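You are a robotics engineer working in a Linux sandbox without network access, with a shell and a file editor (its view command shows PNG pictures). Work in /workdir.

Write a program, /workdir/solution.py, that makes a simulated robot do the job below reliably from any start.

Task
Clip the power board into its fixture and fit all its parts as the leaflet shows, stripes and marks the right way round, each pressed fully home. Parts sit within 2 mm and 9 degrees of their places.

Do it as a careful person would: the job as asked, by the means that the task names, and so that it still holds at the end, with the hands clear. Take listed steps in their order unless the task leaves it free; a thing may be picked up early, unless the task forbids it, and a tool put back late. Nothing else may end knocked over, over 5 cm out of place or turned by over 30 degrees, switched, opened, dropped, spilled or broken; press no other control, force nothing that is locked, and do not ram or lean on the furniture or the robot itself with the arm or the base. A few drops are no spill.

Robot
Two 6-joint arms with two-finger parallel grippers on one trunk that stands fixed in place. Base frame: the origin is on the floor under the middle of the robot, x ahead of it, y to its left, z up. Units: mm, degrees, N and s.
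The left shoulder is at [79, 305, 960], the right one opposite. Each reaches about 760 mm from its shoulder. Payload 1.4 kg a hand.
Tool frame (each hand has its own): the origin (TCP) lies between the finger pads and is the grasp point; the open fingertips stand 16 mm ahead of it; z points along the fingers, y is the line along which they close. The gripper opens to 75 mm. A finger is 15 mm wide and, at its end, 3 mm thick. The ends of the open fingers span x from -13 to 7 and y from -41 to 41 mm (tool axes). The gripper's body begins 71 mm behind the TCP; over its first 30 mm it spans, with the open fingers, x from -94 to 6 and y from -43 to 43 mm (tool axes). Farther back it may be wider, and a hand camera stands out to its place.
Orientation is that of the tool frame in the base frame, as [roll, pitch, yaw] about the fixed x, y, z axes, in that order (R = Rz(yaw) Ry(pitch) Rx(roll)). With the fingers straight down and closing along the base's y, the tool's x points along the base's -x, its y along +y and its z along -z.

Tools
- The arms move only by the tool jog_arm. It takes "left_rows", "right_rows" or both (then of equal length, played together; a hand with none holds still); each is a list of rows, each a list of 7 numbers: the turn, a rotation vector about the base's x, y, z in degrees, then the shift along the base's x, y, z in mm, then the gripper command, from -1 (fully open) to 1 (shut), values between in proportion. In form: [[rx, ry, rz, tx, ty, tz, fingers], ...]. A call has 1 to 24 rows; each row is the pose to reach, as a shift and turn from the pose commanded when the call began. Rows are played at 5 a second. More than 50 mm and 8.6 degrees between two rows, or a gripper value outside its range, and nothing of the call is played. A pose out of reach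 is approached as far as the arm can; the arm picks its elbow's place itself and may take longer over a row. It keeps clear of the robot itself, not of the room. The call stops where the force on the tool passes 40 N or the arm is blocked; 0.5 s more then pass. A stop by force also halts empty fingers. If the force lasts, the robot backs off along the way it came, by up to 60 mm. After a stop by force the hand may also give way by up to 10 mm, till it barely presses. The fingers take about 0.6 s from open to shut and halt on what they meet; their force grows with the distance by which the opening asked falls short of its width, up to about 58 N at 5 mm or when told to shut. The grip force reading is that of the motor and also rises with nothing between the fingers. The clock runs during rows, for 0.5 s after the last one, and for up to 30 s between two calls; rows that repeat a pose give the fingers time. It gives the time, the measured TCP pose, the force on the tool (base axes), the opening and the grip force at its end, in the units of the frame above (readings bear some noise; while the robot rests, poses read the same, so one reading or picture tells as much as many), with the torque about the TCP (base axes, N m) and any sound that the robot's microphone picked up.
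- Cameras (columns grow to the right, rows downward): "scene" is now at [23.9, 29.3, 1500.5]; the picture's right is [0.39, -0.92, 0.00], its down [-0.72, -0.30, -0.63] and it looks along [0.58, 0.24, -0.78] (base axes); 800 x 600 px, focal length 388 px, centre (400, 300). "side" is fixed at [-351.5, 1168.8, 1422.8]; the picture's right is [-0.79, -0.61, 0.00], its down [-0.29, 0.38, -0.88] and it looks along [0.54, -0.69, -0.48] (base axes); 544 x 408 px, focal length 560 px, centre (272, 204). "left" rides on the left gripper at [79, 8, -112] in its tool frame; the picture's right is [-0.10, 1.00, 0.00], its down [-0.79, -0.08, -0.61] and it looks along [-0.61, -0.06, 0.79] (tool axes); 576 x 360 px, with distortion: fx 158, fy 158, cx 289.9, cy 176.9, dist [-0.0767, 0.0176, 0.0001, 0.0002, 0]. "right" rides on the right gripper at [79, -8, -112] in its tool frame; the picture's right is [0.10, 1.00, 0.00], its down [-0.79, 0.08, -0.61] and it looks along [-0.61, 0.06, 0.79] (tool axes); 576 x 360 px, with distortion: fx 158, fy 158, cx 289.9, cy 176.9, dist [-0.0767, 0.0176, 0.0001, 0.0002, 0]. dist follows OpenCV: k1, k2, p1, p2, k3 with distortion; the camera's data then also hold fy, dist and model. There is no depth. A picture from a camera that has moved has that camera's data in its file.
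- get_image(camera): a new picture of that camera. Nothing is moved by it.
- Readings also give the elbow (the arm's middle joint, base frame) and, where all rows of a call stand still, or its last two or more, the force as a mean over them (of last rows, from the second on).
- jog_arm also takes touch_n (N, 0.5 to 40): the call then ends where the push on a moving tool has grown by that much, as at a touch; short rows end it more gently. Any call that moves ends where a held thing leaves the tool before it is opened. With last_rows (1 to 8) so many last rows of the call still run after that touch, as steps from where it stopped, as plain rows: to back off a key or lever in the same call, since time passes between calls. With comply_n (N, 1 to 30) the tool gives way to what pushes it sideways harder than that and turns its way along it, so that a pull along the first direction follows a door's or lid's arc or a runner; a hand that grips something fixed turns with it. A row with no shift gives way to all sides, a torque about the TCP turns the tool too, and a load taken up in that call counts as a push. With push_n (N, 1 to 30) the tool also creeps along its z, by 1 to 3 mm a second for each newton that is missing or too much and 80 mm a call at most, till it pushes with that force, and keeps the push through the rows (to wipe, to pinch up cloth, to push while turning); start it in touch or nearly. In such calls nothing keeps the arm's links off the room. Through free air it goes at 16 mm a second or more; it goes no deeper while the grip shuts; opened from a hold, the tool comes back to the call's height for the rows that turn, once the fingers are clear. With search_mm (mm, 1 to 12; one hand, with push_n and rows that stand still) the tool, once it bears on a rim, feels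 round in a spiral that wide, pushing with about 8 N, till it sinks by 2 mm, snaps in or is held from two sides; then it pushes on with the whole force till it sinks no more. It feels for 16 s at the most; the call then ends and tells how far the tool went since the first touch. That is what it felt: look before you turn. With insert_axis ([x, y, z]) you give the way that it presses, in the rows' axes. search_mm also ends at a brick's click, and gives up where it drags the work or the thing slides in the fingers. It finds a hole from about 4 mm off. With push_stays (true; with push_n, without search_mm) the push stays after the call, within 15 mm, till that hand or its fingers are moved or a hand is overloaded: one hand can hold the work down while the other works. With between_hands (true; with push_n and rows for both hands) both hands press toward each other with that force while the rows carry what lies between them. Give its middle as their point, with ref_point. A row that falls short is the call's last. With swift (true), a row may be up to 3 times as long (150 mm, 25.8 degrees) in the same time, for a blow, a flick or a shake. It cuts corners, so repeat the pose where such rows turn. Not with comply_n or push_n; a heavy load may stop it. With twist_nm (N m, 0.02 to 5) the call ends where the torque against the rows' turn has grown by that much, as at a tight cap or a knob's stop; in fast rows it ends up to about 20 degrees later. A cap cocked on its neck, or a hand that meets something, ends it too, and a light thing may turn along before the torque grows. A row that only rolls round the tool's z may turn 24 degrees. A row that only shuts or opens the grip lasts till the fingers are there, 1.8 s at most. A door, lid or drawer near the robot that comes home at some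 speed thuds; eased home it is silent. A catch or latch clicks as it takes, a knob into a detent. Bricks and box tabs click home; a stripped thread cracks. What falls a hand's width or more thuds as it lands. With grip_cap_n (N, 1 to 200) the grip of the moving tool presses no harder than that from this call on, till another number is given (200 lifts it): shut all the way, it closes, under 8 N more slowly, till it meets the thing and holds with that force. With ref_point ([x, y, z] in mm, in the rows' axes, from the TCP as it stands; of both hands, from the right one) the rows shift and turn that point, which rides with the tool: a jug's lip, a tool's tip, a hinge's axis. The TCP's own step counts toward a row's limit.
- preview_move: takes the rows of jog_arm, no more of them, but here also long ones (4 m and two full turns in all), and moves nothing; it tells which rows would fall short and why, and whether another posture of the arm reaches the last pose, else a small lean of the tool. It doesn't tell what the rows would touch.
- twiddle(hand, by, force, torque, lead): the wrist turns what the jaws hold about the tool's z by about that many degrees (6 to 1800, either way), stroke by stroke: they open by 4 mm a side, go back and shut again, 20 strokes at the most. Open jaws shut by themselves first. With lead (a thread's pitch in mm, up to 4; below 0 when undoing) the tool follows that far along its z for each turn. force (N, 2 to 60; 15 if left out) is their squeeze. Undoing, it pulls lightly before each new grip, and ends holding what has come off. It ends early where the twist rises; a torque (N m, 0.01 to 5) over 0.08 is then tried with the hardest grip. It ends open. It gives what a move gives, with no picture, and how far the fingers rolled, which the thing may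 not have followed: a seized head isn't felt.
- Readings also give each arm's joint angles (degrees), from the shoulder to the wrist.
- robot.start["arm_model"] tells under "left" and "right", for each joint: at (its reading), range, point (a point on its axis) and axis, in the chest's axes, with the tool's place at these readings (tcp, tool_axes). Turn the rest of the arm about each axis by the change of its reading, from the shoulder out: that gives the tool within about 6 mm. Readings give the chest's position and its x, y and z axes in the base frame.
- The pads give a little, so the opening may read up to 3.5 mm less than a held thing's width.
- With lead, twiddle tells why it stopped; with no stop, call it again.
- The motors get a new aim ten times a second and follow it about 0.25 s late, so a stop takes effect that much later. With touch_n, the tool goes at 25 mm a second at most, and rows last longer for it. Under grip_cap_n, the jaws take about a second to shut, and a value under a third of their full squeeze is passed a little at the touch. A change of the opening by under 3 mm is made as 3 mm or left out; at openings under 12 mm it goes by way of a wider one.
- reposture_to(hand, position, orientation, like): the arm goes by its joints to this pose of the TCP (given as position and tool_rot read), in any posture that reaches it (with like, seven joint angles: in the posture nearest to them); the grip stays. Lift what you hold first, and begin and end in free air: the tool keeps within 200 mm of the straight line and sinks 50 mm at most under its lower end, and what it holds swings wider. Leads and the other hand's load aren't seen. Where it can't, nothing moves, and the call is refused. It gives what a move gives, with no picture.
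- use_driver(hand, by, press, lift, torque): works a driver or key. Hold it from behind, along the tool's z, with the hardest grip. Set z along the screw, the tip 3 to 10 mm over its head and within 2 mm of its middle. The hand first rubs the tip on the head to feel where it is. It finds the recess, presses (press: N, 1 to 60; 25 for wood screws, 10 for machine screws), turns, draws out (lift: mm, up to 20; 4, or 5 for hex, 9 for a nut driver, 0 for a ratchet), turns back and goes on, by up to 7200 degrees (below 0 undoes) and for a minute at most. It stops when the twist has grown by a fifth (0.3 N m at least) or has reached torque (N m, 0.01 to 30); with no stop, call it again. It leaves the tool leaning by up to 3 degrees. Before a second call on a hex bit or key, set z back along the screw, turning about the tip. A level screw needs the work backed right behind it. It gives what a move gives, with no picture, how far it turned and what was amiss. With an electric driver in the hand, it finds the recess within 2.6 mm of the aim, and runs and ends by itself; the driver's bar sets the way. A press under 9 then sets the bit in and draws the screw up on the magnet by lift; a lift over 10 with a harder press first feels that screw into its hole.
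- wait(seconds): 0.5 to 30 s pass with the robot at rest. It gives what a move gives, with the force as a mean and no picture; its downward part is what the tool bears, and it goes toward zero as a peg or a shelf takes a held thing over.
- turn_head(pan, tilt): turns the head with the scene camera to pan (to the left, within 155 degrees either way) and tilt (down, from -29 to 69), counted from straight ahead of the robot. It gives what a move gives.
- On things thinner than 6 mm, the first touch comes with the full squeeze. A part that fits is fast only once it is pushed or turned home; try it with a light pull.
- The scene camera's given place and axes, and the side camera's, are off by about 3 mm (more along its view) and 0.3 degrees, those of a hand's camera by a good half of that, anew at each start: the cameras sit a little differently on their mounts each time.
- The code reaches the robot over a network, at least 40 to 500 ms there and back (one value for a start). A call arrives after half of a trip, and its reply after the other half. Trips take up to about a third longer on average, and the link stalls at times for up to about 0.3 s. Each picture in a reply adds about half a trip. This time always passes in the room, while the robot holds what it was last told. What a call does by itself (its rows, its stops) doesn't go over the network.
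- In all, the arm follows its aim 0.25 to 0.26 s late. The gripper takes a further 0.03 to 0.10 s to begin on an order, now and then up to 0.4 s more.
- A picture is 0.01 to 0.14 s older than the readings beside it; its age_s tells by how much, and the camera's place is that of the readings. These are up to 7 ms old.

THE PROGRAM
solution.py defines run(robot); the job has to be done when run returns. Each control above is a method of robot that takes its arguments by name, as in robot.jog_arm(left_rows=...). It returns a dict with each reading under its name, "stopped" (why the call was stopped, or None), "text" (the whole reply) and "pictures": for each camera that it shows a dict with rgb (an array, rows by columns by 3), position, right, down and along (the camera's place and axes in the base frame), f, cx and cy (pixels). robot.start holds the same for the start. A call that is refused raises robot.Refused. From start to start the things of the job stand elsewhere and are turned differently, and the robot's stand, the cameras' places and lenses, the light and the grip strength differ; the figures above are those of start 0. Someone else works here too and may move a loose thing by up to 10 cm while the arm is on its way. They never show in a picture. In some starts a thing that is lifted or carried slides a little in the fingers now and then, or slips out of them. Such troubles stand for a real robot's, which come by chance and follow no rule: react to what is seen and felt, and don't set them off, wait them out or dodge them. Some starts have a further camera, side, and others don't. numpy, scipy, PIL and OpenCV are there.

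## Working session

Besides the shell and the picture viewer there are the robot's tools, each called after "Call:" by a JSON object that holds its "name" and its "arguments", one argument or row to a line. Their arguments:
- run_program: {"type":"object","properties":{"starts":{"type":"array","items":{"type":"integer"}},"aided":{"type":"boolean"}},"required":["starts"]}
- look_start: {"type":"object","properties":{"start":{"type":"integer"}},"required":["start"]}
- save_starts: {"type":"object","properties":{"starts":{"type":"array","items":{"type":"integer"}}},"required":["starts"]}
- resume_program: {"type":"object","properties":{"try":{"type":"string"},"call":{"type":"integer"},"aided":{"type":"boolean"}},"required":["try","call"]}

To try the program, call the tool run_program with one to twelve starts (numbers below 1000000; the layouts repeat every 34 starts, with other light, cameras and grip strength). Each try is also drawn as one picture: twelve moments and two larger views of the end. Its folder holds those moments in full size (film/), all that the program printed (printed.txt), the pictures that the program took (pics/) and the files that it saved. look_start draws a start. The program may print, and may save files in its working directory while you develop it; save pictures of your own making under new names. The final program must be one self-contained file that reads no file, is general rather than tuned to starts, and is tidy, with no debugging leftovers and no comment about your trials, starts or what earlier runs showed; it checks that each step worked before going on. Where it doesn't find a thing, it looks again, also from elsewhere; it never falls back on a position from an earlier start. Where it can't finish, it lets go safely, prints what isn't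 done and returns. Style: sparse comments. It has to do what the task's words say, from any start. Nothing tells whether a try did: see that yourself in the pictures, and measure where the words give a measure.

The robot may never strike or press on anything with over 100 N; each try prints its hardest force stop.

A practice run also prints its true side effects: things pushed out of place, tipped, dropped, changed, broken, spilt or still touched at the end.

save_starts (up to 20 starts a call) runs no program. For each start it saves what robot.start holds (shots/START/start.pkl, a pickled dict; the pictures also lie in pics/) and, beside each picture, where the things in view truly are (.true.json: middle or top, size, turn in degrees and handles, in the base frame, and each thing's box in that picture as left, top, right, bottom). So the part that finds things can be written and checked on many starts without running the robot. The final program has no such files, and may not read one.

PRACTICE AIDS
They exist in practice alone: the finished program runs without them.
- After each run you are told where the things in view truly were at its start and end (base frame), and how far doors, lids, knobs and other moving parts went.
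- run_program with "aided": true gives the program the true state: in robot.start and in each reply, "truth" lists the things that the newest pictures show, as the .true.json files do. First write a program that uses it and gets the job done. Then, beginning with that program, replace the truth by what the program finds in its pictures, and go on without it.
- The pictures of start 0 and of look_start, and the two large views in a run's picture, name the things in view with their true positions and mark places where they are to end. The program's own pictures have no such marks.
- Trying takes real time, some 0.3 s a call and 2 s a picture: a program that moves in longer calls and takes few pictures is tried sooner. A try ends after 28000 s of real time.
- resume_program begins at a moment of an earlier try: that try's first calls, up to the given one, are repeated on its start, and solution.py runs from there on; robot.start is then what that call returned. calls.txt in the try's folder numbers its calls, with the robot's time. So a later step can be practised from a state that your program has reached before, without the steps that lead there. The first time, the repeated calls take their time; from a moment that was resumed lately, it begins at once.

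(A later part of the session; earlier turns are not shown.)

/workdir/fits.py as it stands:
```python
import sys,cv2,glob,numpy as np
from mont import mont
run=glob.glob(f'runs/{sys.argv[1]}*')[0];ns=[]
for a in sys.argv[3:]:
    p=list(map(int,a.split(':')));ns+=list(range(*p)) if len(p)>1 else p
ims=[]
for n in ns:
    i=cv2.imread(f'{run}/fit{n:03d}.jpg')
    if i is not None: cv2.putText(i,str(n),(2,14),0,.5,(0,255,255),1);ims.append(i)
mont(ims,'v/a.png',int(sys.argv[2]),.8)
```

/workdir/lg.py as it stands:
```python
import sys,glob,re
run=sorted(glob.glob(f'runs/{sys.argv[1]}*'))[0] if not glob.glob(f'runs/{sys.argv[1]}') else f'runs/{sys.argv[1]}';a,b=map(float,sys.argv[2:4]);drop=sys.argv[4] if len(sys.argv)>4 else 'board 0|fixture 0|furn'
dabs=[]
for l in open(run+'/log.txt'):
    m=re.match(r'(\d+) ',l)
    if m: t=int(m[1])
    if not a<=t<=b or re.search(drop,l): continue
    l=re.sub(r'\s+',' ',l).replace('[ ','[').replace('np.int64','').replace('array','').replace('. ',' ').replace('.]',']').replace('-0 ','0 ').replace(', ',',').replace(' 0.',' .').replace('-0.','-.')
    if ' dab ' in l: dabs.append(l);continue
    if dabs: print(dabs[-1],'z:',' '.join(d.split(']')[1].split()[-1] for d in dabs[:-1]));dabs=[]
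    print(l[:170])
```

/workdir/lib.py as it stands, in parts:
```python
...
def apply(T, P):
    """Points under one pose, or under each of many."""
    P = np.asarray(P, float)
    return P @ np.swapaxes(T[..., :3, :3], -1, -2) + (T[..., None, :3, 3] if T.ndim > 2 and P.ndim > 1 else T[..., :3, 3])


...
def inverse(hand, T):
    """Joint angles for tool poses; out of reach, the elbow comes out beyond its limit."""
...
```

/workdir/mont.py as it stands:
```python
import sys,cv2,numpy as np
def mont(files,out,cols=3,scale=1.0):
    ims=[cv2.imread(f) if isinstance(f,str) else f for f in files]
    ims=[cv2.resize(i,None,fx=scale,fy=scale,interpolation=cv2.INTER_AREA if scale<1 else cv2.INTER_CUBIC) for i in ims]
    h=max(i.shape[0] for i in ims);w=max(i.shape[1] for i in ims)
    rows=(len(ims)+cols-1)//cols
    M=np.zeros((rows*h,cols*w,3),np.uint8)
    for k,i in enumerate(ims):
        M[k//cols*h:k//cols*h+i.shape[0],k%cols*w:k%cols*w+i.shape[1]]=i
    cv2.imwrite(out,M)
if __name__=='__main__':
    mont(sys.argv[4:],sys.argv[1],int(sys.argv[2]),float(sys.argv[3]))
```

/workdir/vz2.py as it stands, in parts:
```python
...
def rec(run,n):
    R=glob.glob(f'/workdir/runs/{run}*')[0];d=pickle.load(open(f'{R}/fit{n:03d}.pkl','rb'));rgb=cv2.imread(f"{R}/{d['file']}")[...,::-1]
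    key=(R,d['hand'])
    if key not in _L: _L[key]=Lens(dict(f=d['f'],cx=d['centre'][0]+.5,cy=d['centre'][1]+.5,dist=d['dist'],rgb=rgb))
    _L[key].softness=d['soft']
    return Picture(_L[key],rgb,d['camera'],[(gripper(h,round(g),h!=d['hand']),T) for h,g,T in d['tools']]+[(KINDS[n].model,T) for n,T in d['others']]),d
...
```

```bash
cd /workdir && sed -n 1,260p src/b_models.py
```

```text
# ---------------------------------------------------------------- shapes of the things

# Typical colour of a face that looks up, and how far a face may depart from it.
PAINTS = {
    "white": ((175, 170, 165), 25), "black": ((34, 33, 35), 20), "metal": ((125, 125, 127), 70),
    "purple": ((55, 36, 102), 15), "brown": ((80, 46, 38), 15), "blue": ((40, 100, 175), 15),
    "green": ((50, 135, 68), 15), "orange": ((165, 80, 35), 15), "yellow": ((190, 165, 45), 15),
    "copper": ((100, 66, 40), 25), "core": ((42, 98, 62), 20), "alloy": ((130, 130, 133), 40),
    "resist": ((26, 82, 45), 25), "ink": ((170, 112, 142), 25), "brass": ((110, 90, 35), 30),
    "amber": ((200, 135, 50), 20), "frame": ((52, 50, 56), 30), "floor": ((85, 86, 86), 30),
    "rail": ((135, 135, 133), 50), "pink": ((175, 115, 130), 20), "lid": ((125, 128, 135), 40),
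    "finger": ((42, 41, 42), 25), "shade": ((55, 55, 56), 40), "chrome": ((85, 90, 98), 50),
    "steel": ((135, 135, 136), 20), "hollow": ((66, 64, 60), 20),
}
PAINT = {name: k for k, name in enumerate(PAINTS)}
COLOURS = np.array([c for c, _ in PAINTS.values()], np.float32)
LEEWAY = np.array([d for _, d in PAINTS.values()], np.float32)
GLITTER = np.array([{"copper": 0.92, "chrome": 4}.get(name, 0) for name in PAINTS], np.float32)
CORNERS = np.array(list(itertools.product((-1, 1), repeat=3)), float)


class Solid:
    """A box, or a cylinder along one of its axes."""

    planes = np.zeros((0, 4))

    def __init__(self, paint, x, y, z, axis=None):
        span = np.array([(-s, s) if np.isscalar(s) else s for s in (x, y, z)], float)
        self.paint, self.axis = PAINT[paint], axis
        self.centre, self.half = span.mean(1), np.abs(span[:, 1] - span[:, 0]) / 2
        self.corners = self.centre + CORNERS * self.half

    def outline(self):
        """Points whose hull is the solid."""
        if self.axis is None:
            return self.corners
        ring = [(math.cos(a), math.sin(a), end) for a in rad(np.arange(0, 360, 15)) for end in (-1, 1)]
        return self.centre + np.roll(ring, self.axis + 1, 1) * self.half

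    def distance(self, P):
        d = np.abs(P - self.centre) - self.half
        if self.axis is not None:
            a, b = (self.axis + 1) % 3, (self.axis + 2) % 3
            d = np.stack([d[..., self.axis], np.hypot(P[..., a] - self.centre[a], P[..., b] - self.centre[b]) - self.half[a]], -1)
        return norm(np.maximum(d, 0), axis=-1) + np.minimum(d.max(-1), 0)


class Wedge(Solid):
    """The hull of some points."""

    def __init__(self, paint, points):
        points = np.array(points, float)
        super().__init__(paint, *zip(points.min(0), points.max(0)))
        self.corners = points
        self.planes = np.unique(ConvexHull(points).equations.round(5), axis=0)

    def distance(self, P):
        return (P @ self.planes[:, :3].T + self.planes[:, 3]).max(-1)


def near(c, r):
    return c - r, c + r


def post(paint, x, y, r, z):
    return Solid(paint, near(x, r), near(y, r), z, 2)


class Model:
    """Solids in a thing's own frame; marks(points, normals, paints) recolours spots on them."""

    def __init__(self, solids, marks=None, ink=None):
        self.solids, self.marks, self.ink = solids, marks, ink
        corners = np.concatenate([s.corners for s in solids])
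        self.box = Solid("black", *zip(corners.min(0), corners.max(0)))

    def distance(self, P):
        return np.min([s.distance(P) for s in self.solids], 0)

    @cached_property
    def hull(self):
        points = np.concatenate([s.outline() for s in self.solids])
        return points[ConvexHull(points).vertices]

    @cached_property
    def middle(self):
        return np.average([s.centre for s in self.solids], 0, [s.half.prod() for s in self.solids])

    def resting(self, down):
        """The pose on a level with one side down and the middle over the origin."""
        R = rx(math.pi) if down[2] > 0.999 else rotation(unit(np.cross(down, -UP)) * math.acos(-down[2]))
        return pose(R, [*-(R @ self.middle)[:2], -(self.hull @ R[2]).min()])


def mark(paints, where, paint):
    paints[where] = PAINT[paint]


PIN = 5.0


def pins(places):
    return [post("metal", x, y, 0.55, (-PIN + 0.3, 0)) for x, y in places]


def capacitor(paint, r, height, pitch):
    def marks(P, N, paints):
        lid = (N[:, 2] > 0.9) & (np.hypot(P[:, 0], P[:, 1]) < r - 1.2)
        mark(paints, lid, "lid")
        mark(paints, lid & (P[:, 0] < -0.45 * r), "white")
        mark(paints, (P[:, 0] < -0.87 * r) & (np.abs(N[:, 2]) < 0.5) & (P[:, 2] < height - 0.6), "white")
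    return Model([post(paint, 0, 0, r, (0.4, height))] + pins([(-pitch / 2, 0), (pitch / 2, 0)]), marks)


def terminal(paint, ways):
    xs = 10.0 * (np.arange(ways) - (ways - 1) / 2)

    def marks(P, N, paints):
        off = np.abs(P[:, :1] - xs).min(1)
        mark(paints, (N[:, 2] > 0.9) & (np.hypot(off, P[:, 1] - 2.2) < 1.1), "black")
        mark(paints, (N[:, 1] < -0.9) & (off < 2.9) & (np.abs(P[:, 2] - 7) < 3.5), "black")
    body = Wedge(paint, [(s * 5 * ways, y, z) for s in (-1, 1) for y, z in ((-7, 0), (-7, 13.4), (-3.3, 19), (7, 19), (7, 0))])
    return Model([body] + [post("steel", x, 2.2, 2.6, (18, 20.1)) for x in xs] + pins([(x, 0) for x in xs]), marks)


def header():
    def marks(P, N, paints):
        mark(paints, (N[:, 2] > 0.9) & (np.abs(P[:, 0]) < 4.1) & (np.abs(P[:, 1]) < 10.2), "hollow")
    return Model([Solid("white", 5.9, 12, (0, 15)), Solid("white", (5.9, 8), 4, (7, 15))] + pins([(0, -6), (0, 6)]), marks)


def relay():
    def marks(P, N, paints):
        top = (N[:, 2] > 0.9) & (np.abs(P[:, 1]) < 5.7)
        mark(paints, top & (np.abs(P[:, 0] + 11.5) < 2), "white")
        mark(paints, top & (np.abs(P[:, 0] - 2.5) < 8.5) & (np.abs(P[:, 1]) < 1.6) & (P[:, 0] % 1 < 0.45), "white")
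    return Model([Solid("blue", 14.5, 6.5, (0, 20.5))] + pins([(-10, -3.75), (-10, 3.75), (10, 0)]), marks)


def choke():
    def marks(P, N, paints):
        ring = paints == PAINT["copper"]
        r = np.hypot(P[:, 0], P[:, 2] - 15)
        mark(paints, ring & (np.abs(P[:, 0]) < 0.41 * r), "core")
        mark(paints, ring & (r < 4), "black")
    return Model([Solid("white", 12.9, 9, (0, 3)), Solid("copper", 12.7, 6.9, near(15, 12.7), 1),
                  Solid("white", 1, 7.6, (3, 27.8))] + pins(itertools.product((-9, 9), (-6, 6))), marks)


def transformer():
    def marks(P, N, paints):
        top = (N[:, 2] > 0.9) & (P[:, 2] > 31)
        mark(paints, top & (np.abs(P[:, 0]) < 15.6) & (np.abs(P[:, 1]) < 5.5), "yellow")
        mark(paints, top & (np.hypot(P[:, 0] + 18, P[:, 1] + 3.5) < 2.9), "white")
        mark(paints, (N[:, 1] < -0.9) & (np.abs(P[:, 0]) < 7) & (np.abs(P[:, 2] - 17) < 4.5), "lid")
    z = (6, 29.8)
    coil = [Solid("yellow", 14.5, 11.5, z), Solid("yellow", 9.5, 16.5, z)]
    coil += [post("yellow", x, y, 5, z) for x in (-9.5, 9.5) for y in (-11.5, 11.5)]
    legs = pins([(-12, -13), (12, -13), (-12, 13), (0, 13), (12, 13)])
    return Model([Solid("black", 21, 7.5, (0, 32)), Solid("black", 18.5, 17.5, (0, 4.5))] + coil + legs, marks)


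def regulator():
    def marks(P, N, paints):
        mark(paints, (np.abs(P[:, 0]) < 16.5) & (P[:, 1] > -3.1) & (P[:, 1] < 10) & (np.abs(N[:, 2]) < 0.5), "shade")
    fins = [Solid("alloy", near(x, 0.8), (-4, 11.5), (0, 39)) for x in np.linspace(-16.2, 16.2, 7)]
    device = [Solid("black", 8, (-11.5, -6.5), (6, 26))]
    legs = pins([(-14, 3.8), (14, 3.8), (-5, -9.4), (0, -9.4), (5, -9.4)])
    return Model([Solid("alloy", 17, (-6.5, -3), (0, 39))] + fins + device + legs, marks)


def fuse():
    def marks(P, N, paints):
        mark(paints, np.abs(P[:, 0]) > 9.7, "alloy")
        mark(paints, np.abs(P[:, 0]) > 11.5, "chrome")
    return Model([Solid("white", 19, 5, 5, 0)], marks)


INK_STEP = 0.25
HOLDER = np.array([-16.0, -7.0])


def silkscreen():
    """How much white there is on the board, as a picture."""
    k = 4 / INK_STEP
    img = np.zeros((int(130 * k), int(200 * k)), np.uint8)

    def at(x, y):
        return round((x + 100) * k), round((65 - y) * k)

    def disc(x, y, r, value=255, start=0, end=360):
        cv2.ellipse(img, at(x, y), (round(r * k),) * 2, 0, start, end, value, -1)

    def patch(x, y, w, h, value=255):
        cv2.rectangle(img, at(x - w / 2, y - h / 2), at(x + w / 2, y + h / 2), value, -1)

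    def text(words, x, y, w, h):
        sheet = np.zeros((90, 60 * len(words)), np.uint8)
        cv2.putText(sheet, words, (10, 70), cv2.FONT_HERSHEY_SIMPLEX, 2, 255, 8)
        u, v, du, dv = cv2.boundingRect(sheet)
        (a, b), (c, d) = at(x - w / 2, y + h / 2), at(x + w / 2, y - h / 2)
        img[b:d, a:c] = cv2.resize(sheet[v:v + dv, u:u + du], (c - a, d - b), interpolation=cv2.INTER_AREA)

    for slot in SLOTS:
        kind, (x, y) = KINDS[slot.kind], slot.place
        w, h = kind.outline
        if kind.axis == 2:
            disc(x, y, w / 2 + 0.3)
            disc(x, y, w / 2 - 0.3, 0)
            disc(x, y, w / 2, 255, 90 + slot.turn, 270 + slot.turn)
        elif w:
            patch(x, y, w + 0.6, h + 0.6)
            patch(x, y, w - 0.6, h - 0.6, 0)
        if slot.kind == "relay":
            patch(x - w / 2 + 1.4, y, 2.8, h)
        for hole in slot.holes():
            disc(*hole, 2.4, 170)
            disc(*hole, 1.15, 0)
    patch(91, -7, 3.2, 8.2)
    disc(-5, 31, 2.2)
    for x in (-92, 92):
        disc(x, -58, 3.6, 170)
        disc(x, -58, 2.2, 0)
    cv2.fillConvexPoly(img, np.array([at(-97, 62), at(-85, 62), at(-97, 50)]), 235)
    for words, x, y, w in (("C1", -68, 52, 8.6), ("C2", -32, 52, 8.8), ("U2", 70, 52.2, 8.8), ("L1", -66.2, 6.8, 8),
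                           ("C3", 31.8, 5.8, 8.8), ("C4", 56.9, 5.8, 9), ("J3", 82, 9.6, 8.2), ("F1", -16, -19, 8),
                           ("J1", -64.2, -34.2, 7.8), ("K1", -20, -34.6, 8.8), ("K2", 19, -34.6, 9), ("J2", 64, -34.2, 8),
                           ("PWR-48", -10.9, -60, 22), ("REV B", 12.3, -60, 17.4)):
        text(words, x, y, w, 5 if len(words) == 2 else 4)
    img = cv2.resize(img, None, fx=0.25, fy=0.25, interpolation=cv2.INTER_AREA)
    return cv2.GaussianBlur(img.astype(np.float32) / 255, (0, 0), 0.8)


def board_model():
    x, y = HOLDER
    holder = [Solid("black", near(x, 22), near(y, 8), (0, 7))]
    holder += [Solid("black", near(x + s * 21, 1), near(y, 4), (7, 14)) for s in (-1, 1)]
    holder += [Solid("brass", near(x + s * 14, 3.5), near(y + t * 5.6, 0.6), (7, 19)) for s in (-1, 1) for t in (-1, 1)]
    return Model([Solid("resist", 100, 65, (-1.6, 0))] + holder, ink=silkscreen())


def fixture_model():
    def marks(P, N, paints):
        x, y = P[:, 0], P[:, 1]
        top = (N[:, 2] > 0.9) & (np.abs(P[:, 2]) < 0.1)
        mark(paints, top & (x > -117.8) & (y - 82 > 1.3 * (x + 103.3)), "yellow")
        mark(paints, top & (np.abs(x - 1.5) < 48) & (np.abs(y + 74) < 2.6), "lid")
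        screw = np.hypot(np.abs(np.abs(x) - 80) - 40, np.abs(y) - 86) < 1.6
        mark(paints, screw & (N[:, 2] > 0.9), "black")
    solids = [Solid("floor", 100, 65, (-12, -10.3))]
    for s in (-1, 1):
        solids += [Solid("frame", (s * 100.5, s * 130), 90, (-12, 0)), Solid("frame", 100.5, (s * 65.5, s * 90), (-12, 0)),
                   Solid("frame", (s * 95, s * 100.5), 65.5, (-12, -1.8)), Solid("frame", 95, (s * 60, s * 65.5), (-12, -1.8)),
                   Solid("frame", (s * 86, s * 95), (-60, -52), (-12, -1.8)), post("metal", s * 92, -58, 1.6, (-2, 1.5)),
                   Solid("rail", 130, (s * 82, s * 90), (0, 4))]
        solids += [Solid("floor", (s * 130, s * 146), near(y, 10), (-12, -9)) for y in (-60, 60)]
    return Model(solids, marks)
```

```bash
cd /workdir && sed -n 260,422p src/b_models.py; rm -f v/*; python fits.py 036_start7 3 48 49 50 52 54 55 59 60 61; python -c "
import cv2,glob
f=sorted(glob.glob('runs/036_start7/odd*.jpg'))
print(f);cv2.imwrite('v/b.png',cv2.imread(f[1]))"
```

```text
def clip_model():
    return Model([Solid("amber", (-7.5, 15.3), 4.9, (0.3, 3.4)), Solid("amber", (-6.5, 14.4), 2.1, (3.4, 15.5)),
                  post("metal", 0, 0, 2, (15, 16))])


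# Sections of a finger: z, the x of its slanted edge, its inner and its outer face.
FINGER = (16, -5, 0, 2.9), (-8, -26.5, 0.7, 6.8), (-46, -70, 3.2, 22.3), (-52, -94, 3.2, 27), (-66, -94, 3.2, 27)
EDGE = 6.5


def leaflet_model():
    def marks(P, N, paints):
        mark(paints, (np.abs(np.abs(P[:, 0] - 52) - 80) < 52) & (np.abs(P[:, 2] - 44) < 29), "black")
    return Model([Wedge("white", [(x, y + t, z) for x in (-211, 211) for y, z in ((0, 0), (168, 255)) for t in (0, 6)])], marks)


def wing(pivot, turn):
    """A swing clip on the fixture, from open at 0 degrees to shut at 90."""
    return pose(rz(np.sign(pivot[1]) * rad(90 + np.sign(pivot[0]) * turn)), (*pivot, 0))


@lru_cache(32)
def fingers(gap, pieces=2):
    return Model([Wedge("finger", [(x, s * (gap / 2 + y), z) for z, slant, *faces in FINGER[k:k + 2] for x in (slant, EDGE) for y in faces])
                  for s in (-1, 1) for k in range(pieces)])


@lru_cache(32)
def gripper(hand, gap, camera=True):
    y = 9 * SIDE[hand]
    body = [Solid("finger", (-94, 7), 43, (-92, -65)), post("finger", -44, 0, 29, (-200, -92))]
    stalk = [Solid("finger", (-20, 90), near(y, 10), (-130, -113)), Solid("finger", (73, 103), near(y, 12), (-139, -109))]
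    return Model(fingers(gap, 4).solids + body + stalk * camera)


@lru_cache(64)
def bulk(hand, gap, leeway=0):
    """Balls (x, y, z, radius) that fill the gripper; leeway lets it swing by some degrees about the fingertips."""
    balls = []
    for z in (14.6, 11, 7, 2, -4, -11, -19, -28, -39, -54):
        slant, inner, outer = (np.interp(-z, [-f[0] for f in FINGER], [f[k] for f in FINGER]) for k in (1, 2, 3))
        r = (outer - inner) / 2
        for x in np.linspace(slant + r, EDGE - r, int((EDGE - slant) / (2.5 + 1.3 * r)) + 1):
            balls += [(x, s * (gap / 2 + inner + r), z, r + max(-0.04 * z, 0)) for s in (-1, 1)]
    balls += [(x, y, -78, 20) for x in (-81, -56, -31, -6) for y in (-30, -10, 10, 30)]
    balls += [(-44, 0, z, 34) for z in (-110, -140, -170)] + [(x, 9 * SIDE[hand], -122, 13) for x in (0, 20, 40, 60)]
    balls = np.array(balls + [(88, 9 * SIDE[hand], -124, 19)])
    balls[:, 3] += rad(leeway) * np.hypot(balls[:, 0], balls[:, 2] - 16)
    return balls


class Pinch(Solid):
    """Two opposite faces to grip: those of a box across one axis."""

    def __init__(self, across, x, y, z):
        super().__init__("black", x, y, z)
        self.across = across


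@dataclass(eq=False)
class Kind:
    """A sort of part: its outline on the board, its grips, its flattest side, and the axis that it is round about."""
    model: Model
    outline: tuple = (0, 0)
    pinches: tuple = ()
    down: tuple = (0, 0, -1)
    axis: int = None
    marked: bool = True
    makeshift: tuple = ()
    vague: float = 0.4

    @cached_property
    def ends(self):
        box = self.model.box
        return Pinch(2 if self.axis is None else self.axis, *zip(box.centre - box.half, box.centre + box.half))

    def spins(self, step):
        return [np.eye(4)] if self.axis is None else list(pose(about(self.axis, rad(np.arange(0, 360, step)))))

    @cached_property
    def alike(self):
        """Turns that change nothing."""
        return np.array([np.eye(4)] if self.marked else [pose(rz(a)) @ S for a in (0, math.pi) for S in self.spins(15)])

    @cached_property
    def flips(self):
        """Turns that leave the bulk as it is, but not the marks or the pins."""
        centre = pose(None, self.model.middle)
        halves = [np.eye(4)] + [pose(about(k, math.pi)) for k in (range(3) if self.axis is None else (0,))]
        turns = [centre @ H @ S @ inv(centre) for H in halves for S in self.spins(30)]
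        return [T for T in turns if angle(T, self.alike).min() > 1]

    @cached_property
    def rests(self):
        """The ways in which the part can lie on a level, the likeliest first."""
        downs = []
        for down in [S[:3, :3] @ self.down for S in self.spins(45)] + [*np.eye(3), *-np.eye(3)] * (self.axis != 0):
            if all((self.alike[:, :3, :3] @ other @ down).max() < 0.9 for other in downs):
                downs.append(down)
        return [self.model.resting(down) for down in downs]

    @cached_property
    def steady(self):
        """The rests on which it doesn't topple."""
        ways = rz(rad(np.arange(0, 360, 10)))[:, :, 0]
        feet = [P[P[:, 2] < 0.6] for P in (apply(T, self.model.hull) for T in self.rests)]
        return [T for T, P in zip(self.rests, feet) if ((P @ ways.T).max(0).min() > 1.5 if self.axis is None else abs(T[2, self.axis]) < 0.1)]

    def oddity(self, T):
        """From 0 for the likeliest way to lie to 1 for one that needs a prop."""
        tilts = [deg(math.acos(min(rest[2, :3] @ T[2, :3], 1))) for rest in self.steady]
        return min((min(tilts) / 16) ** 2 + 0.3 * (np.argmin(tilts) > 0), 1) if self.axis is None else 0


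@dataclass
class Slot:
    kind: str
    place: tuple
    turn: int = 0

    @property
    def seat(self):
        return pose(rz(rad(self.turn)), (*self.place, 13 * (self.kind == "fuse")))

    def holes(self):
        legs = [s.centre for s in KINDS[self.kind].model.solids if s.centre[2] < -1]
        return [(rz(rad(self.turn)) @ c)[:2] + self.place for c in legs]


KINDS = {
    "header": Kind(header(), (14, 25.6), (Pinch(1, 6, 12, (0, 15)),), (0.94, 0, -0.342), makeshift=(Pinch(0, (-6, 8), 4, (7, 14)),)),
    "fuse": Kind(fuse(), (0, 0), (Pinch(1, 17, 5.1, 1.5),), axis=0, marked=False, vague=1.2),
    "choke": Kind(choke(), (27.8, 19.6), (Pinch(1, 10, 7.5, (6, 26)), Pinch(0, 12.5, 7, (12, 18))), marked=False),
    "small capacitor": Kind(capacitor("purple", 8, 24.8, 7.5), (18, 18), (Pinch(1, 1.5, 8, (0, 25)),), (-1, 0, 0), 2),
    "relay": Kind(relay(), (31, 14.8), (Pinch(1, 14.5, 6.5, (0, 20.5)), Pinch(0, 14.5, 6.5, (0, 20.5)))),
    "four-way terminal": Kind(terminal("orange", 4), (41.8, 15.6), (Pinch(1, 20, 7, (0, 15)), Pinch(0, 20, 7, (0, 19))), (0, -1, 0)),
    "three-way terminal": Kind(terminal("green", 3), (32, 15.6), (Pinch(1, 15, 7, (0, 15)), Pinch(0, 15, 7, (0, 19))), (0, -1, 0)),
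    "transformer": Kind(transformer(), (43.6, 36.8), (Pinch(1, 9.5, 16.5, (6, 29)), Pinch(0, 21, 7.5, (0, 32)))),
    "regulator": Kind(regulator(), (35.8, 26), (Pinch(0, 17, (-6.5, 11.5), (0, 39)), Pinch(1, 8, 11.5, (6, 26))), (0, -1, 0)),
    "large capacitor": Kind(capacitor("brown", 12.5, 40.5, 10), (26.8, 26.8), (Pinch(1, 1.5, 12.5, (0, 40.5)),), (-1, 0, 0), 2),
}
SLOTS = [
    Slot("header", (82, -7)), Slot("fuse", tuple(HOLDER)),
    Slot("choke", (-66, -7)), Slot("small capacitor", (32, -7)), Slot("small capacitor", (57, -7), 180),
    Slot("relay", (-20, -46)), Slot("relay", (19, -46)),
    Slot("four-way terminal", (64, -46)), Slot("three-way terminal", (-64, -46)),
    Slot("transformer", (20, 35)),
    Slot("regulator", (70, 35)), Slot("large capacitor", (-32, 35)), Slot("large capacitor", (-68, 35)),
]
BOARD = Kind(board_model(), (0, 0), tuple(Pinch(axis, near(HOLDER[0], 22), near(HOLDER[1], 8), (0, 7)) for axis in (0, 1)))
LUMP = Kind(Model([post("black", 0, 0, 20, (0, 32))]))
PIVOTS = list(itertools.product((-109, 109), (-28, 28)))
FIXTURE, CLIP = fixture_model(), clip_model()
OPEN_FIXTURE = Model(FIXTURE.solids + [Solid("amber", near(x, s.half[1]), y + np.sign(y) * np.array(near(s.centre[0], s.half[0])),
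                                             near(s.centre[2], s.half[2])) for x, y in PIVOTS for s in CLIP.solids[:2]], FIXTURE.marks)
LEAFLET = leaflet_model()
PLATES = (Model([Solid("pink", 100, 90, (0, 9)), Solid("pink", (-98, -60), (-61, -43), (9, 18))]), Model([Solid("pink", 120, 32, (0, 9))]))
REST = Model([Solid("white", 75, 45, (0, 3))] + [Solid("white", (s * 63, s * 75), 45, (0, 22)) for s in (-1, 1)])
SEAT = pose(None, (0, 0, 0.9))
PLINTH = Model([Solid("black", (-75, 160), 414, (878, 895)), post("black", 0, 0, 110, (0, 880)), post("black", -46, 0, 45, (890, 1450))]
               + [post("black", 60, y, 55, (890, 1000)) for y in (-300, 300)])
['runs/036_start7/odd001.jpg', 'runs/036_start7/odd046.jpg', 'runs/036_start7/odd076.jpg', 'runs/036_start7/odd105.jpg', 'runs/036_start7/odd156.jpg', 'runs/036_start7/odd175.jpg', 'runs/036_start7/odd181.jpg', 'runs/036_start7/odd190.jpg', 'runs/036_start7/odd199.jpg', 'runs/036_start7/odd208.jpg', 'runs/036_start7/odd217.jpg', 'runs/036_start7/odd226.jpg', 'runs/036_start7/odd235.jpg', 'runs/036_start7/odd244.jpg', 'runs/036_start7/odd253.jpg', 'runs/036_start7/odd262.jpg', 'runs/036_start7/odd271.jpg', 'runs/036_start7/odd280.jpg']
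```

View /workdir/v/a.png

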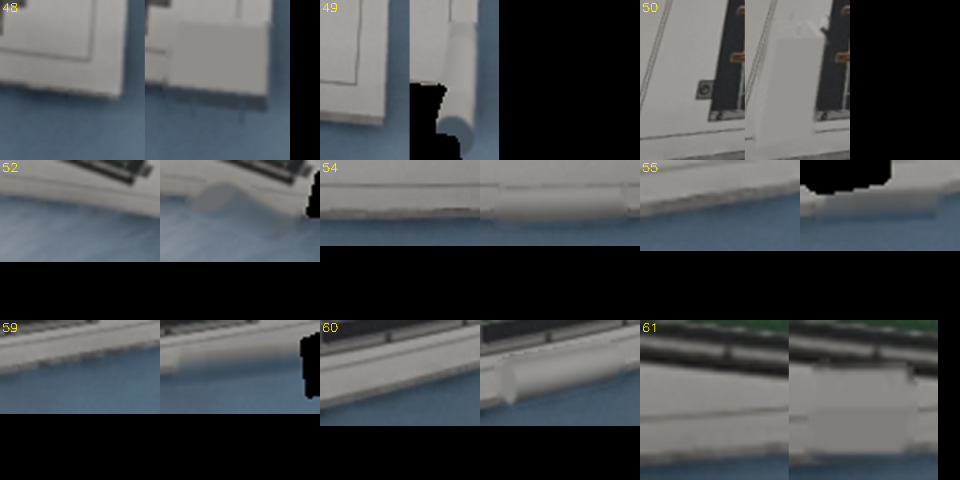

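View /workdir/v/b.png

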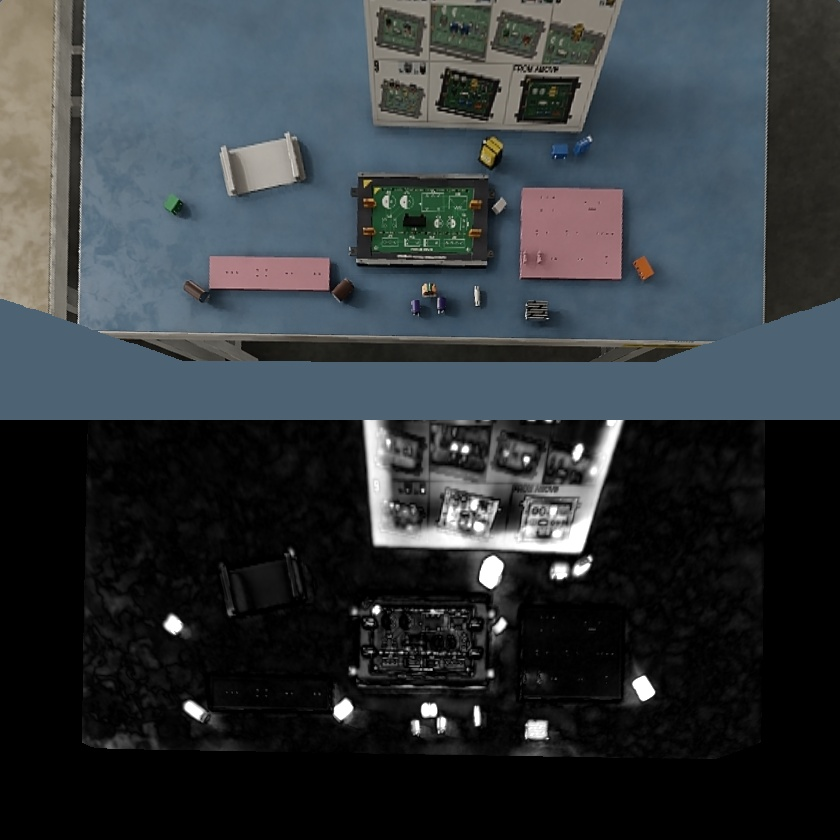

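```bash
cd /workdir && python lg.py 036_start7 640 1000 'dab|fixture|board|weigh|ident|furn' | cut -c1-100
```

```text
646 see 118 r header .83 263 .95 [0 0 -1 0 -1 -1] |T 0 0 0 y0 t1 
646 see 119 l header .92 74 .32 [0 0 0 0 0 0] |T 0 0 0 y1 t1 
646 see 120 l header .43 -84 .13 [0 0 0 0 0 0] |T 0 0 0 y1 t1 
646 gauged [-6 -.1 18.8 -.4 134.4 .7] moved [-.1 -.1 -.2 -.4 -.7 -.5] 
646 plan header .35 inf None 
654 see 122 l header .97 200 .98 |T 0 0 0 y0 t-1 
654 shift 2.13 
664 see 124 r header .68 56 .96 [0 1 0 2 0 1] |T 1 -1 2 y-1 t1 
664 see 125 l header .92 201 .99 [0 0 0 0 0 0] |T 1 -1 2 y-1 t1 
664 see 126 l header .9 190 .99 [0 0 0 0 0 0] |T 1 -1 2 y-1 t1 
664 gauged [-6.1 .1 18.4 0 133.9 -.5] moved [0.1 .2 .3 .8 .6 .7] 
664 plan header .38 inf None 
673 see 128 l header .96 201 .98 |T 0 0 0 y0 t0 
673 shift 2.54 
682 see 130 r header .62 87 .89 [1 -1 0 0 1 0] |T 0 0 0 y1 t0 
682 see 131 l header .14 -12 .14 [0 0 0 0 0 0] |T 0 0 0 y1 t0 
682 see 132 l header .34 0 .96 [0 0 0 0 0 0] |T 0 0 0 y1 t0 
682 see 133 l header .0 0 .0 [0 0 0 0 0 0] |T 0 0 0 y1 t0 
690 see 136 r header .72 39 .89 [-1 0 0 0 1 1] |T 0 0 -1 y0 t0 
690 see 137 l header .83 38 .98 [0 0 1 1 2 0] |T 0 0 0 y-2 t0 
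690 see 138 l header .64 18 .97 [0 0 1 1 2 0] |T 0 0 0 y-2 t0 
690 gauged [-6.2 .3 17 1.2 129.9 -1.3] moved [-1.2 -.1 1 .2 4 1.1] 
690 plan header .61 inf None 
701 see 140 l header .9 132 .81 |T 0 2 1 y1 t-2 
701 shift 3.19 
711 see 143 r header .92 80 .91 [1 0 -1 0 -5 -1] |T 0 0 -1 y-1 t0 
711 see 144 l header .96 233 .96 [0 0 0 0 -1 0] |T -1 0 -1 y-3 t0 
711 see 145 l header .93 221 .96 [0 0 0 0 -1 0] |T -1 0 -1 y-3 t0 
711 gauged [-5.2 .2 18.5 .2 135.6 -.6] moved [0.8 0 -.9 -.3 -5.7 -.9] 
711 plan header .42 inf None 
722 see 147 l header .96 188 .98 |T 0 1 0 y1 t-2 
722 shift .75 
739 !! ['stopped in row 11 (left hand): the arm was blocked; the commanded pose is now the measured 
742 press 34 [-3 1.4 1.2] [83.9 -9.5 -1.4] 
744 press 0 [-1 .3 1.9] [82.7 -10.4 -1.2] 
746 see 150 l header .95 341 .98 [0 0 0 0 0 0] |T 1 -1 -1 y-3 t0 
746 sits True [0 -.7 -.2] 
746 == 9 fit the fuse call 352 cpu 220 MB 232 
752 see 151 r fuse .15 -118 -.14 [0 0 0 0 0 0] |T 366 -209 5 y173 t57 
752 see 152 r fuse .43 -26 .66 [0 0 0 0 0 0] |T 366 -209 5 y173 t57 
755 see 153 r fuse .7 25 .88 [1 -2 -1 5 -1 3] |T 403 -170 8 y-72 t125 
755 plan fuse inf None None 
760 see 154 r fuse .78 29 .85 [-7 0 2 5 5 -6] |T 407 -175 6 y-64 t128 
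764 see 155 r fuse .43 0 .89 [0 -1 0 -2 1 0] |T 406 -175 5 y-63 t126 
772 seize right False 52.2 0 [0 0 0 0 0 0] 
773 TROUBLE the fuse is not where it was 
775 !! ['right hand out of reach,approached as far as the arm can: row 2 (row 2: the arm is stretche
811 see 159 r fuse .88 157 .92 [1 1 2 -3 -1 8] |T 1 -3 0 y-180 t73 
811 plan fuse 1.71 right ((10),([-3.9,-14.5,2.5,8.5,132.4,111.6])) 
817 see 160 r fuse .94 117 .95 [-1 1 1 1 0 0] |T 0 -2 0 y180 t72 
819 see 161 r fuse .93 86 .9 [0 0 0 1 0 0] |T 0 -2 0 y179 t71 
822 seize right True 9.0 10 [0 0 0 0 0 -0] 
831 see 164 l fuse .8 178 .86 [1 1 0 -5 0 1] |T 1 -1 0 y-179 t0 
831 see 165 r fuse .65 0 .82 [-1 1 0 -2 0 -1] |T -1 -1 0 y-179 t1 
831 see 166 r fuse .41 -10 .84 [-1 1 0 -2 0 -1] |T -1 -1 0 y-179 t1 
831 gauged [-3 -18.2 .8 9.1 125.4 119.9] moved [-1.5 2.5 -.4 -7.3 0 -.1] 
831 plan fuse .36 inf None 
836 see 168 r fuse .55 0 .87 |T 1 -3 -3 y-180 t81 
836 shift 1.52 
843 press -1 [2.8 2.3 .6] [-16.7 -6.4 27.7] 
844 press -1 [1.1 .9 0 ] [-16 -7.1 23.8] 
844 press -1 [1.7 .4 .2] [-16 -6.5 23.3] 
845 press -1 [-1.5 -1.1 -.2] [-15.9 -7.3 21.9] 
846 press -1 [-.8 .2 .7] [-16.8 -5.3 21.6] 
847 press -1 [-2 -1.6 1 ] [-16.5 -6.5 18 ] 
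848 press -1 [-1.5 -.3 1.7] [-16.4 -6.4 18 ] 
849 press -1 [0.7 .6 1.4] [-16.3 -6.4 17.8] 
850 press -1 [1.7 .8 3.1] [-16.1 -6.3 17.1] 
862 press 36 [-.4 -.5 34.6] [-16.3 -9.5 10.7] 
865 press 0 [2.7 2.4 1.7] [-17.5 -7.4 14.3] 
868 see 171 r fuse .89 165 .94 [0 -4 0 0 1 0] |T 0 -2 -1 y180 t80 
868 sits True [0.1 -3.7 .2] 
868 == 10 fit the choke call 422 cpu 237 MB 236 
876 see 172 r choke .64 296 .84 [1 1 0 1 0 0] |T 0 -1 0 y-179 t1 
876 plan choke .36 left ((15),([-5.7,0 ,25.1,0 ,143.1,0 ])) 
890 see 173 l choke .58 46 .83 [-2 -1 0 -1 0 1] |T -2 2 0 y-177 t1 
894 see 174 l choke .88 -33 .29 [0 -1 0 0 0 -1] |T 2 10 8 y179 t-93 
902 seize left False 29.0 0 [0 0 0 0 0 0] 
903 TROUBLE the choke is not where it was 
938 see 178 r choke .93 422 .87 [1 0 0 1 1 1] |T 1 -1 0 y180 t1 
938 plan choke 2.75 left ((25),([0 ,-10.9,12.1,-69.4,-69.4,-69.2])) 
956 see 179 l choke .89 192 .82 [1 0 0 0 0 0] |T 2 -1 1 y-180 t1 
961 see 180 l choke .54 -104 .5 [2 0 0 0 -2 0] |T -3 -1 -5 y-77 t6 
970 seize left False 39.0 0 [0 0 0 0 0 0] 
971 TROUBLE the choke is not where it was 
```

```bash
cd /workdir && cat cr.py ov.py | head -50; rm -f v/*; python cr.py 036_start7 171 173 174 179 180; ls v; grep -n "" runs/036_start7/calls.txt | sed -n 424,436p | cut -c1-260
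```

```text
from vz2 import *
def best(run,name,count=8,size=250,cols=4,ns=None):
    R=glob.glob(f'runs/{run}*')[0];out=[];seen=set()
    for f in sorted(glob.glob(R+'/fit*.pkl')):
        d=pickle.load(open(f,'rb'));n=int(f.split('fit')[-1][:-4])
        if (n in ns if ns else d['name'] and name in d['name']) and d['file'] not in seen:
            seen.add(d['file']);m=kindof(d['name']).model if d['name'] else LUMP.model;c=apply(d['T'],m.box.centre) if d['name'] else d['place'];out.append((apply(inv(d['camera']),c)[2],n,c,norm(m.box.half)))
    ims=[]
    for far,n,c,r in (out if ns else sorted(out,key=lambda o:o[0])[:count]):
        i=crop(rec(run,n)[0],c,int(158*r*1.1/far),size,.75);cv2.putText(i,f'{n}',(2,12),0,.45,(0,255,255),1);ims.append(i)
    return ims
if __name__=='__main__':
    a=sys.argv[2:]
    if a[0].isdigit(): mont(best(sys.argv[1],'',ns=list(map(int,a))),'v/a.png',4,1)
    else: mont([i for n in a[:-1] for i in best(sys.argv[1],n,int(a[-1]),200)],'v/a.png',5,1)
from vz2 import *
def edges(P,model,T,k=2):
    C=inv(P.camera)@T;L=P.lens;box=(0,0,L.width,L.height)
    d,w,_,_=cast(L,model,C,box,k);lab=np.where(np.isfinite(d),w+1,0)
    return (lab!=np.roll(lab,1,0))|(lab!=np.roll(lab,1,1)),np.isfinite(d)
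def overlay(run,n,r=None,size=420,extra=()):
    P,d=rec(run,n);k=4 if r else 2
    img=cv2.resize((255*(P.rgb[...,::-1]/255)**.65).astype(np.uint8),None,fx=k,fy=k,interpolation=cv2.INTER_CUBIC)
    for m,T in P.others[:2]:
        _,c=edges(P,m,T,k);e=(c!=np.roll(c,1,0))|(c!=np.roll(c,1,1));img[e]=(0,255,255)
    if d['name']:
        m=fingers(next(g for h,g,T in d['tools'] if h in d['name'])) if 'hand' in d['name'] else kindof(d['name']).model;img[edges(P,m,d['T'],k)[0]]=(255,0,255);c=apply(d['T'],m.middle)
    else: c=d['place']
    for m,T in extra: img[edges(P,m,T,k)[0]]=(0,0,255)
    if r:
        u,v=(np.clip(P.project(c),0,(575,359))*k).astype(int);R=r*k;img=cv2.resize(np.pad(img,((R,R),(R,R),(0,0)))[v:v+2*R,u:u+2*R],(size,size),interpolation=cv2.INTER_AREA)
    else: img=cv2.resize(img,(640,400),interpolation=cv2.INTER_AREA)
    img=img[::-1,::-1].copy();cv2.putText(img,str(n),(2,14),0,.5,(0,255,255),1);return img
if __name__=='__main__':
    r=int(sys.argv[2]);ns=list(map(int,sys.argv[3:]));mont([overlay(sys.argv[1],n,r,320) for n in ns],'v/a.png',4 if r else 2,1)
a.png
424:424 876.3 s jog_arm
425:425 876.5 s get_image
426:426 882.9 s jog_arm
427:427 888.5 s jog_arm
428:428 889.6 s jog_arm
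429:429 889.8 s get_image
430:430 891.0 s jog_arm
431:431 892.3 s jog_arm
432:432 893.4 s jog_arm
433:433 894.5 s jog_arm
434:434 894.7 s get_image
435:435 896.1 s jog_arm
436:436 897.2 s jog_arm
```

View /workdir/v/a.png

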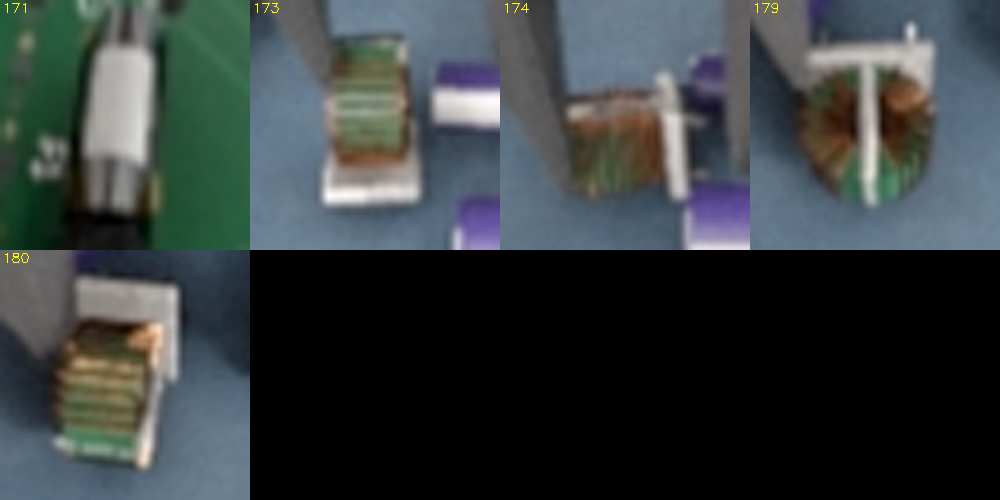

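```bash
cd /workdir && cat vz2.py; cat > t46.py <<'E'
from vz2 import *
for n in (173,174,179,180):
    P,d=rec('036_start7',n)
    h,g,T=[t for t in d['tools'] if t[0]==d['hand']][0]
    print(n,h,g,'tip in part',apply(inv(d['T'])@T,(0,0,16)),'y axis',(inv(d['T'])@T)[:3,1],'q',deg(inverse(h,T)),T[:3,3])
E
python t46.py; rm -f v/*; python ov.py 036_start7 70 173 174 179 180
```

```text
from exp import *
from mont import mont
import glob
_L={}
def rec(run,n):
    R=glob.glob(f'/workdir/runs/{run}*')[0];d=pickle.load(open(f'{R}/fit{n:03d}.pkl','rb'));rgb=cv2.imread(f"{R}/{d['file']}")[...,::-1]
    key=(R,d['hand'])
    if key not in _L: _L[key]=Lens(dict(f=d['f'],cx=d['centre'][0]+.5,cy=d['centre'][1]+.5,dist=d['dist'],rgb=rgb))
    _L[key].softness=d['soft']
    return Picture(_L[key],rgb,d['camera'],[(gripper(h,round(g),h!=d['hand']),T) for h,g,T in d['tools']]+[(KINDS[n].model,T) for n,T in d['others']]),d
def crop(P,c,r=45,size=240,gam=.65):
    u,v=P.project(np.array(c,float));u=int(u);v=int(v)
    i=np.pad(P.rgb,((r,r),(r,r),(0,0)))[v:v+2*r,u:u+2*r]
    return cv2.resize((255*(i[::-1,::-1,::-1]/255)**gam).astype(np.uint8),(size,size),interpolation=cv2.INTER_CUBIC)
class Dummy:
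    start={'t':0};Refused=Exception
def offline(name,cls=None):
    b=load(Dummy(),name,cls);b.log=print;return b
def multi(model,T,Ps,cov=None,n=3):
    for it in range(n):
        c=spread(4,8,pose(None,model.middle)) if cov is None or it else cov
        for P in Ps:
            e=fit(P,model,T,c+spread(.5,.3),(1.5,.8,0,0) if not it else (.7,0,0))
            if e.match>.3: T,c=e.T,e.cov
    return T
def shows(model,T,Ps,size=200,cov=None):
    es=[fit(P,model,T,cov if cov is not None else spread(1,1),(0,0)) for P in Ps];print([round(float(e.match),2) for e in es])
    return [show(e.last,size) for e in es if e.last]
173 left 30.0 tip in part [-0.5 -9.2 26.4] y axis [ 0.  1. -0.] q [ 44.3  29.8 117.7   6.5 -20.8 -33.1] [324.2  -9.1 784.8]
174 left 30.0 tip in part [-6.2 -6.3  6.6] y axis [-0.  1. -0.] q [ 43.5  32.7 118.8   3.1 -20.8 -32.5] [325.6  -3.  765.1]
179 left 40.0 tip in part [-8.8 -8.8  0.3] y axis [1. 0. 0.] q [  56.6   43.6   92.5   45.1   -1.8 -103.2] [323.  -30.  774.4]
180 left 40.0 tip in part [-12.5   7.7   9.7] y axis [ 1.  0. -0.] q [  55.7   45.6   93.8   41.6   -1.4 -103.9] [329.1 -25.4 756.7]
```

View /workdir/v/a.png

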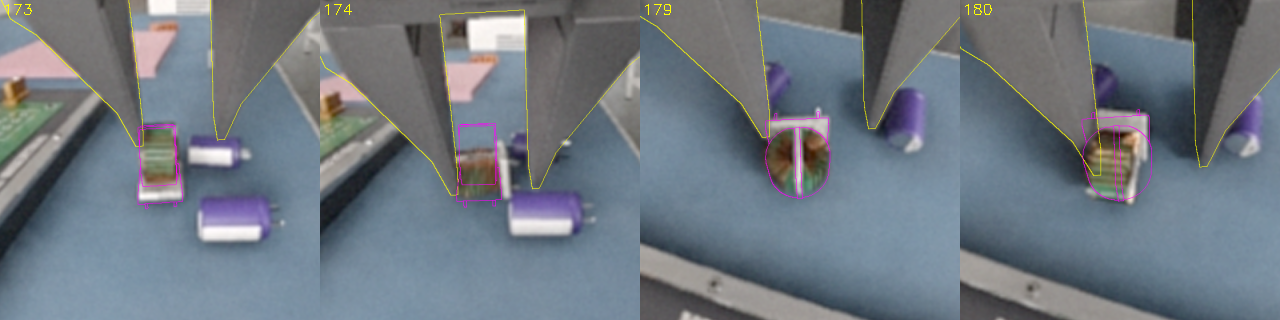

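```bash
cd /workdir && ls runs/036_start7/pics | head -3; ls runs/036_start7/pics | wc -l; sed -n 95,195p src/a_geometry.py
```

```text
000_left.json
000_left.png
000_right.json
578
    return np.asarray(v, float) / np.maximum(norm(v, axis=-1, keepdims=True), 1e-9)


def angle(A, B):
    return deg(np.arccos(np.clip(((A[..., :3, :3] * B[..., :3, :3]).sum((-1, -2)) - 1) / 2, -1, 1)))


def heading(T):
    return math.atan2(T[1, 0], T[0, 0])


def aim(yaw, lean, roll=0.0):
    """Tool orientation: its camera looks toward yaw, and the fingers lean that way from straight down."""
    return rz(rad(yaw)) @ rx(rad(roll)) @ ry(rad(180 - lean))


# ---------------------------------------------------------------- arm

LIMITS = rad([[-148, 173], [-88, 118], [28, 175], [-88, 88], [-88, 88], [-118, 118]])
UPPER, FORE, BEND = 264.0, math.hypot(245, 60), math.atan2(60, 245)
FLANGE = np.array([44, 0, 166.3])
LINK_MASSES = 1.2, 1.0, 0.45, 0.4, 0.6
LINK_CENTRES = (0, 0, 132), (-50, 0, 120), (0, 0, 55), (0, 0, 35), (-40, 0, -85)
GIVE = rad([0, 0.06, 0.03, 0.4, 0.3, 0.3])
BACKLASH = rad([0.19, 0.06, 0.02, 0.02, 0.05, 0.07])
FRICTION = rad([0.24, 0.84, 0.33, 0.25, 0.33, 0.3])
STIFFNESS = np.array([80.0, 80, 80, 10, 10, 10])


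def links(hand, q):
    """Frames at the shoulder, the elbow, the wrist's two joints and the TCP."""
    s, q = SIDE[hand], np.moveaxis(q, -1, 0)
    R = rz(-s * q[0])
    shoulder = pose(R @ ry(q[1]), [60, s * 300, 960] + R @ [20, 0, 0])
    elbow = shoulder @ pose(ry(q[2]), [0, 0, UPPER])
    wrist = elbow @ pose(ry(q[3]), [-60, 0, 245])
    swivel = wrist @ pose(rx(-s * q[4]), [0, 0, 74])
    R = rz(-s * q[5])
    return shoulder, elbow, wrist, swivel, swivel @ pose(R, R @ FLANGE)


def forward(hand, q):
    return links(hand, q)[-1]


def inverse(hand, T):
    """Joint angles for tool poses; out of reach, the elbow comes out beyond its limit."""
    s, R = SIDE[hand], T[..., :3, :3]
    x, y, z = np.moveaxis(T[..., :3, 3] - R @ FLANGE - (60, s * 300, 960), -1, 0)
    turn = np.arctan2(y, x)
    M = rz(-turn) @ R
    pitch = np.arctan2(M[..., 0, 2], M[..., 2, 2]) % (2 * math.pi)
    r, z = np.hypot(x, y) - 20 - 74 * np.sin(pitch), z - 74 * np.cos(pitch)
    c = np.clip((r * r + z * z - UPPER ** 2 - FORE ** 2) / (2 * UPPER * FORE), -1, 1)
    bend = np.arccos(c)
    lift = np.arctan2(r, z) - np.arctan2(FORE * np.sin(bend), UPPER + FORE * c)
    return np.stack([-s * turn, lift, bend + BEND, pitch - lift - bend - BEND,
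                     s * np.arcsin(np.clip(M[..., 1, 2], -1, 1)), -s * np.arctan2(M[..., 1, 0], M[..., 1, 1])], -1)


def berth(hand, q):
    """Room between a hand and the space round the trunk that the robot keeps it out of."""
    balls = np.array([(x, y, -78, 35) for x in (-81, -6) for y in (-30, 30)] + [(-44, 0, -150, 36), (40, 0, -122, 30), (88, 0, -124, 22)])
    beyond = np.abs(apply(forward(hand, q), balls[:, :3]) - (0, 0, 842)) - (166, 445, 38)
    return (norm(np.maximum(beyond, 0), axis=-1) - balls[:, 3]).min(-1)


def slack(hand, q):
    """Degrees, roughly, to the nearest joint limit or the trunk."""
    return np.minimum(deg(np.minimum(q - LIMITS[:, 0], LIMITS[:, 1] - q).min(-1)), berth(hand, q) / 2 + 2)


def limbs(hand, q):
    """Middles of balls, about 50 mm in radius, that fill an arm from its upper half on; the last two are the hand."""
    frames = links(hand, q)
    spots = ([(0, 0, 110), (0, 0, 190)], [(0, 0, 0), (-55, 0, 60), (-60, 0, 120), (-60, 0, 180)], [(0, 0, 0)], [(0, 0, 0)],
             [(-44, 0, -90), (0, 0, -10)])
    return np.concatenate([apply(T, P) for T, P in zip(frames, spots)], -2)


def axes(hand, frames):
    """Direction of each joint's axis, and a point on it."""
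    s, (shoulder, elbow, wrist, swivel, tool) = SIDE[hand], frames
    ways = [(0, 0, -s), shoulder[:3, 1], elbow[:3, 1], wrist[:3, 1], -s * swivel[:3, 0], -s * tool[:3, 2]]
    return np.array(ways), np.array([(60, s * 300, 960)] + [T[:3, 3] for T in (shoulder, elbow, wrist, swivel, swivel)])


def sag(hand, q):
    """How far the arm's weight bends each joint beyond its reading."""
    frames = links(hand, q)
    ways, points = axes(hand, frames)
    centres = np.array([apply(T, c) for T, c in zip(frames, LINK_CENTRES)])
    moments = np.cross(centres - points[:, None], -9.81e-3 * UP) * (np.arange(1, 6) >= np.arange(6)[:, None])[..., None]
    return GIVE * np.einsum("jk,jlk,l->j", ways, moments, LINK_MASSES)


def mount(hand):
    """The hand camera in the tool frame."""
    s = SIDE[hand]
    along, right = unit([-0.6088, -0.0598 * s, 0.791]), unit([-0.0598 * s, 0.6088, 0])
    return pose(np.stack([right, np.cross(along, right), along], 1), [78.6, 7.4 * s, -112])
```

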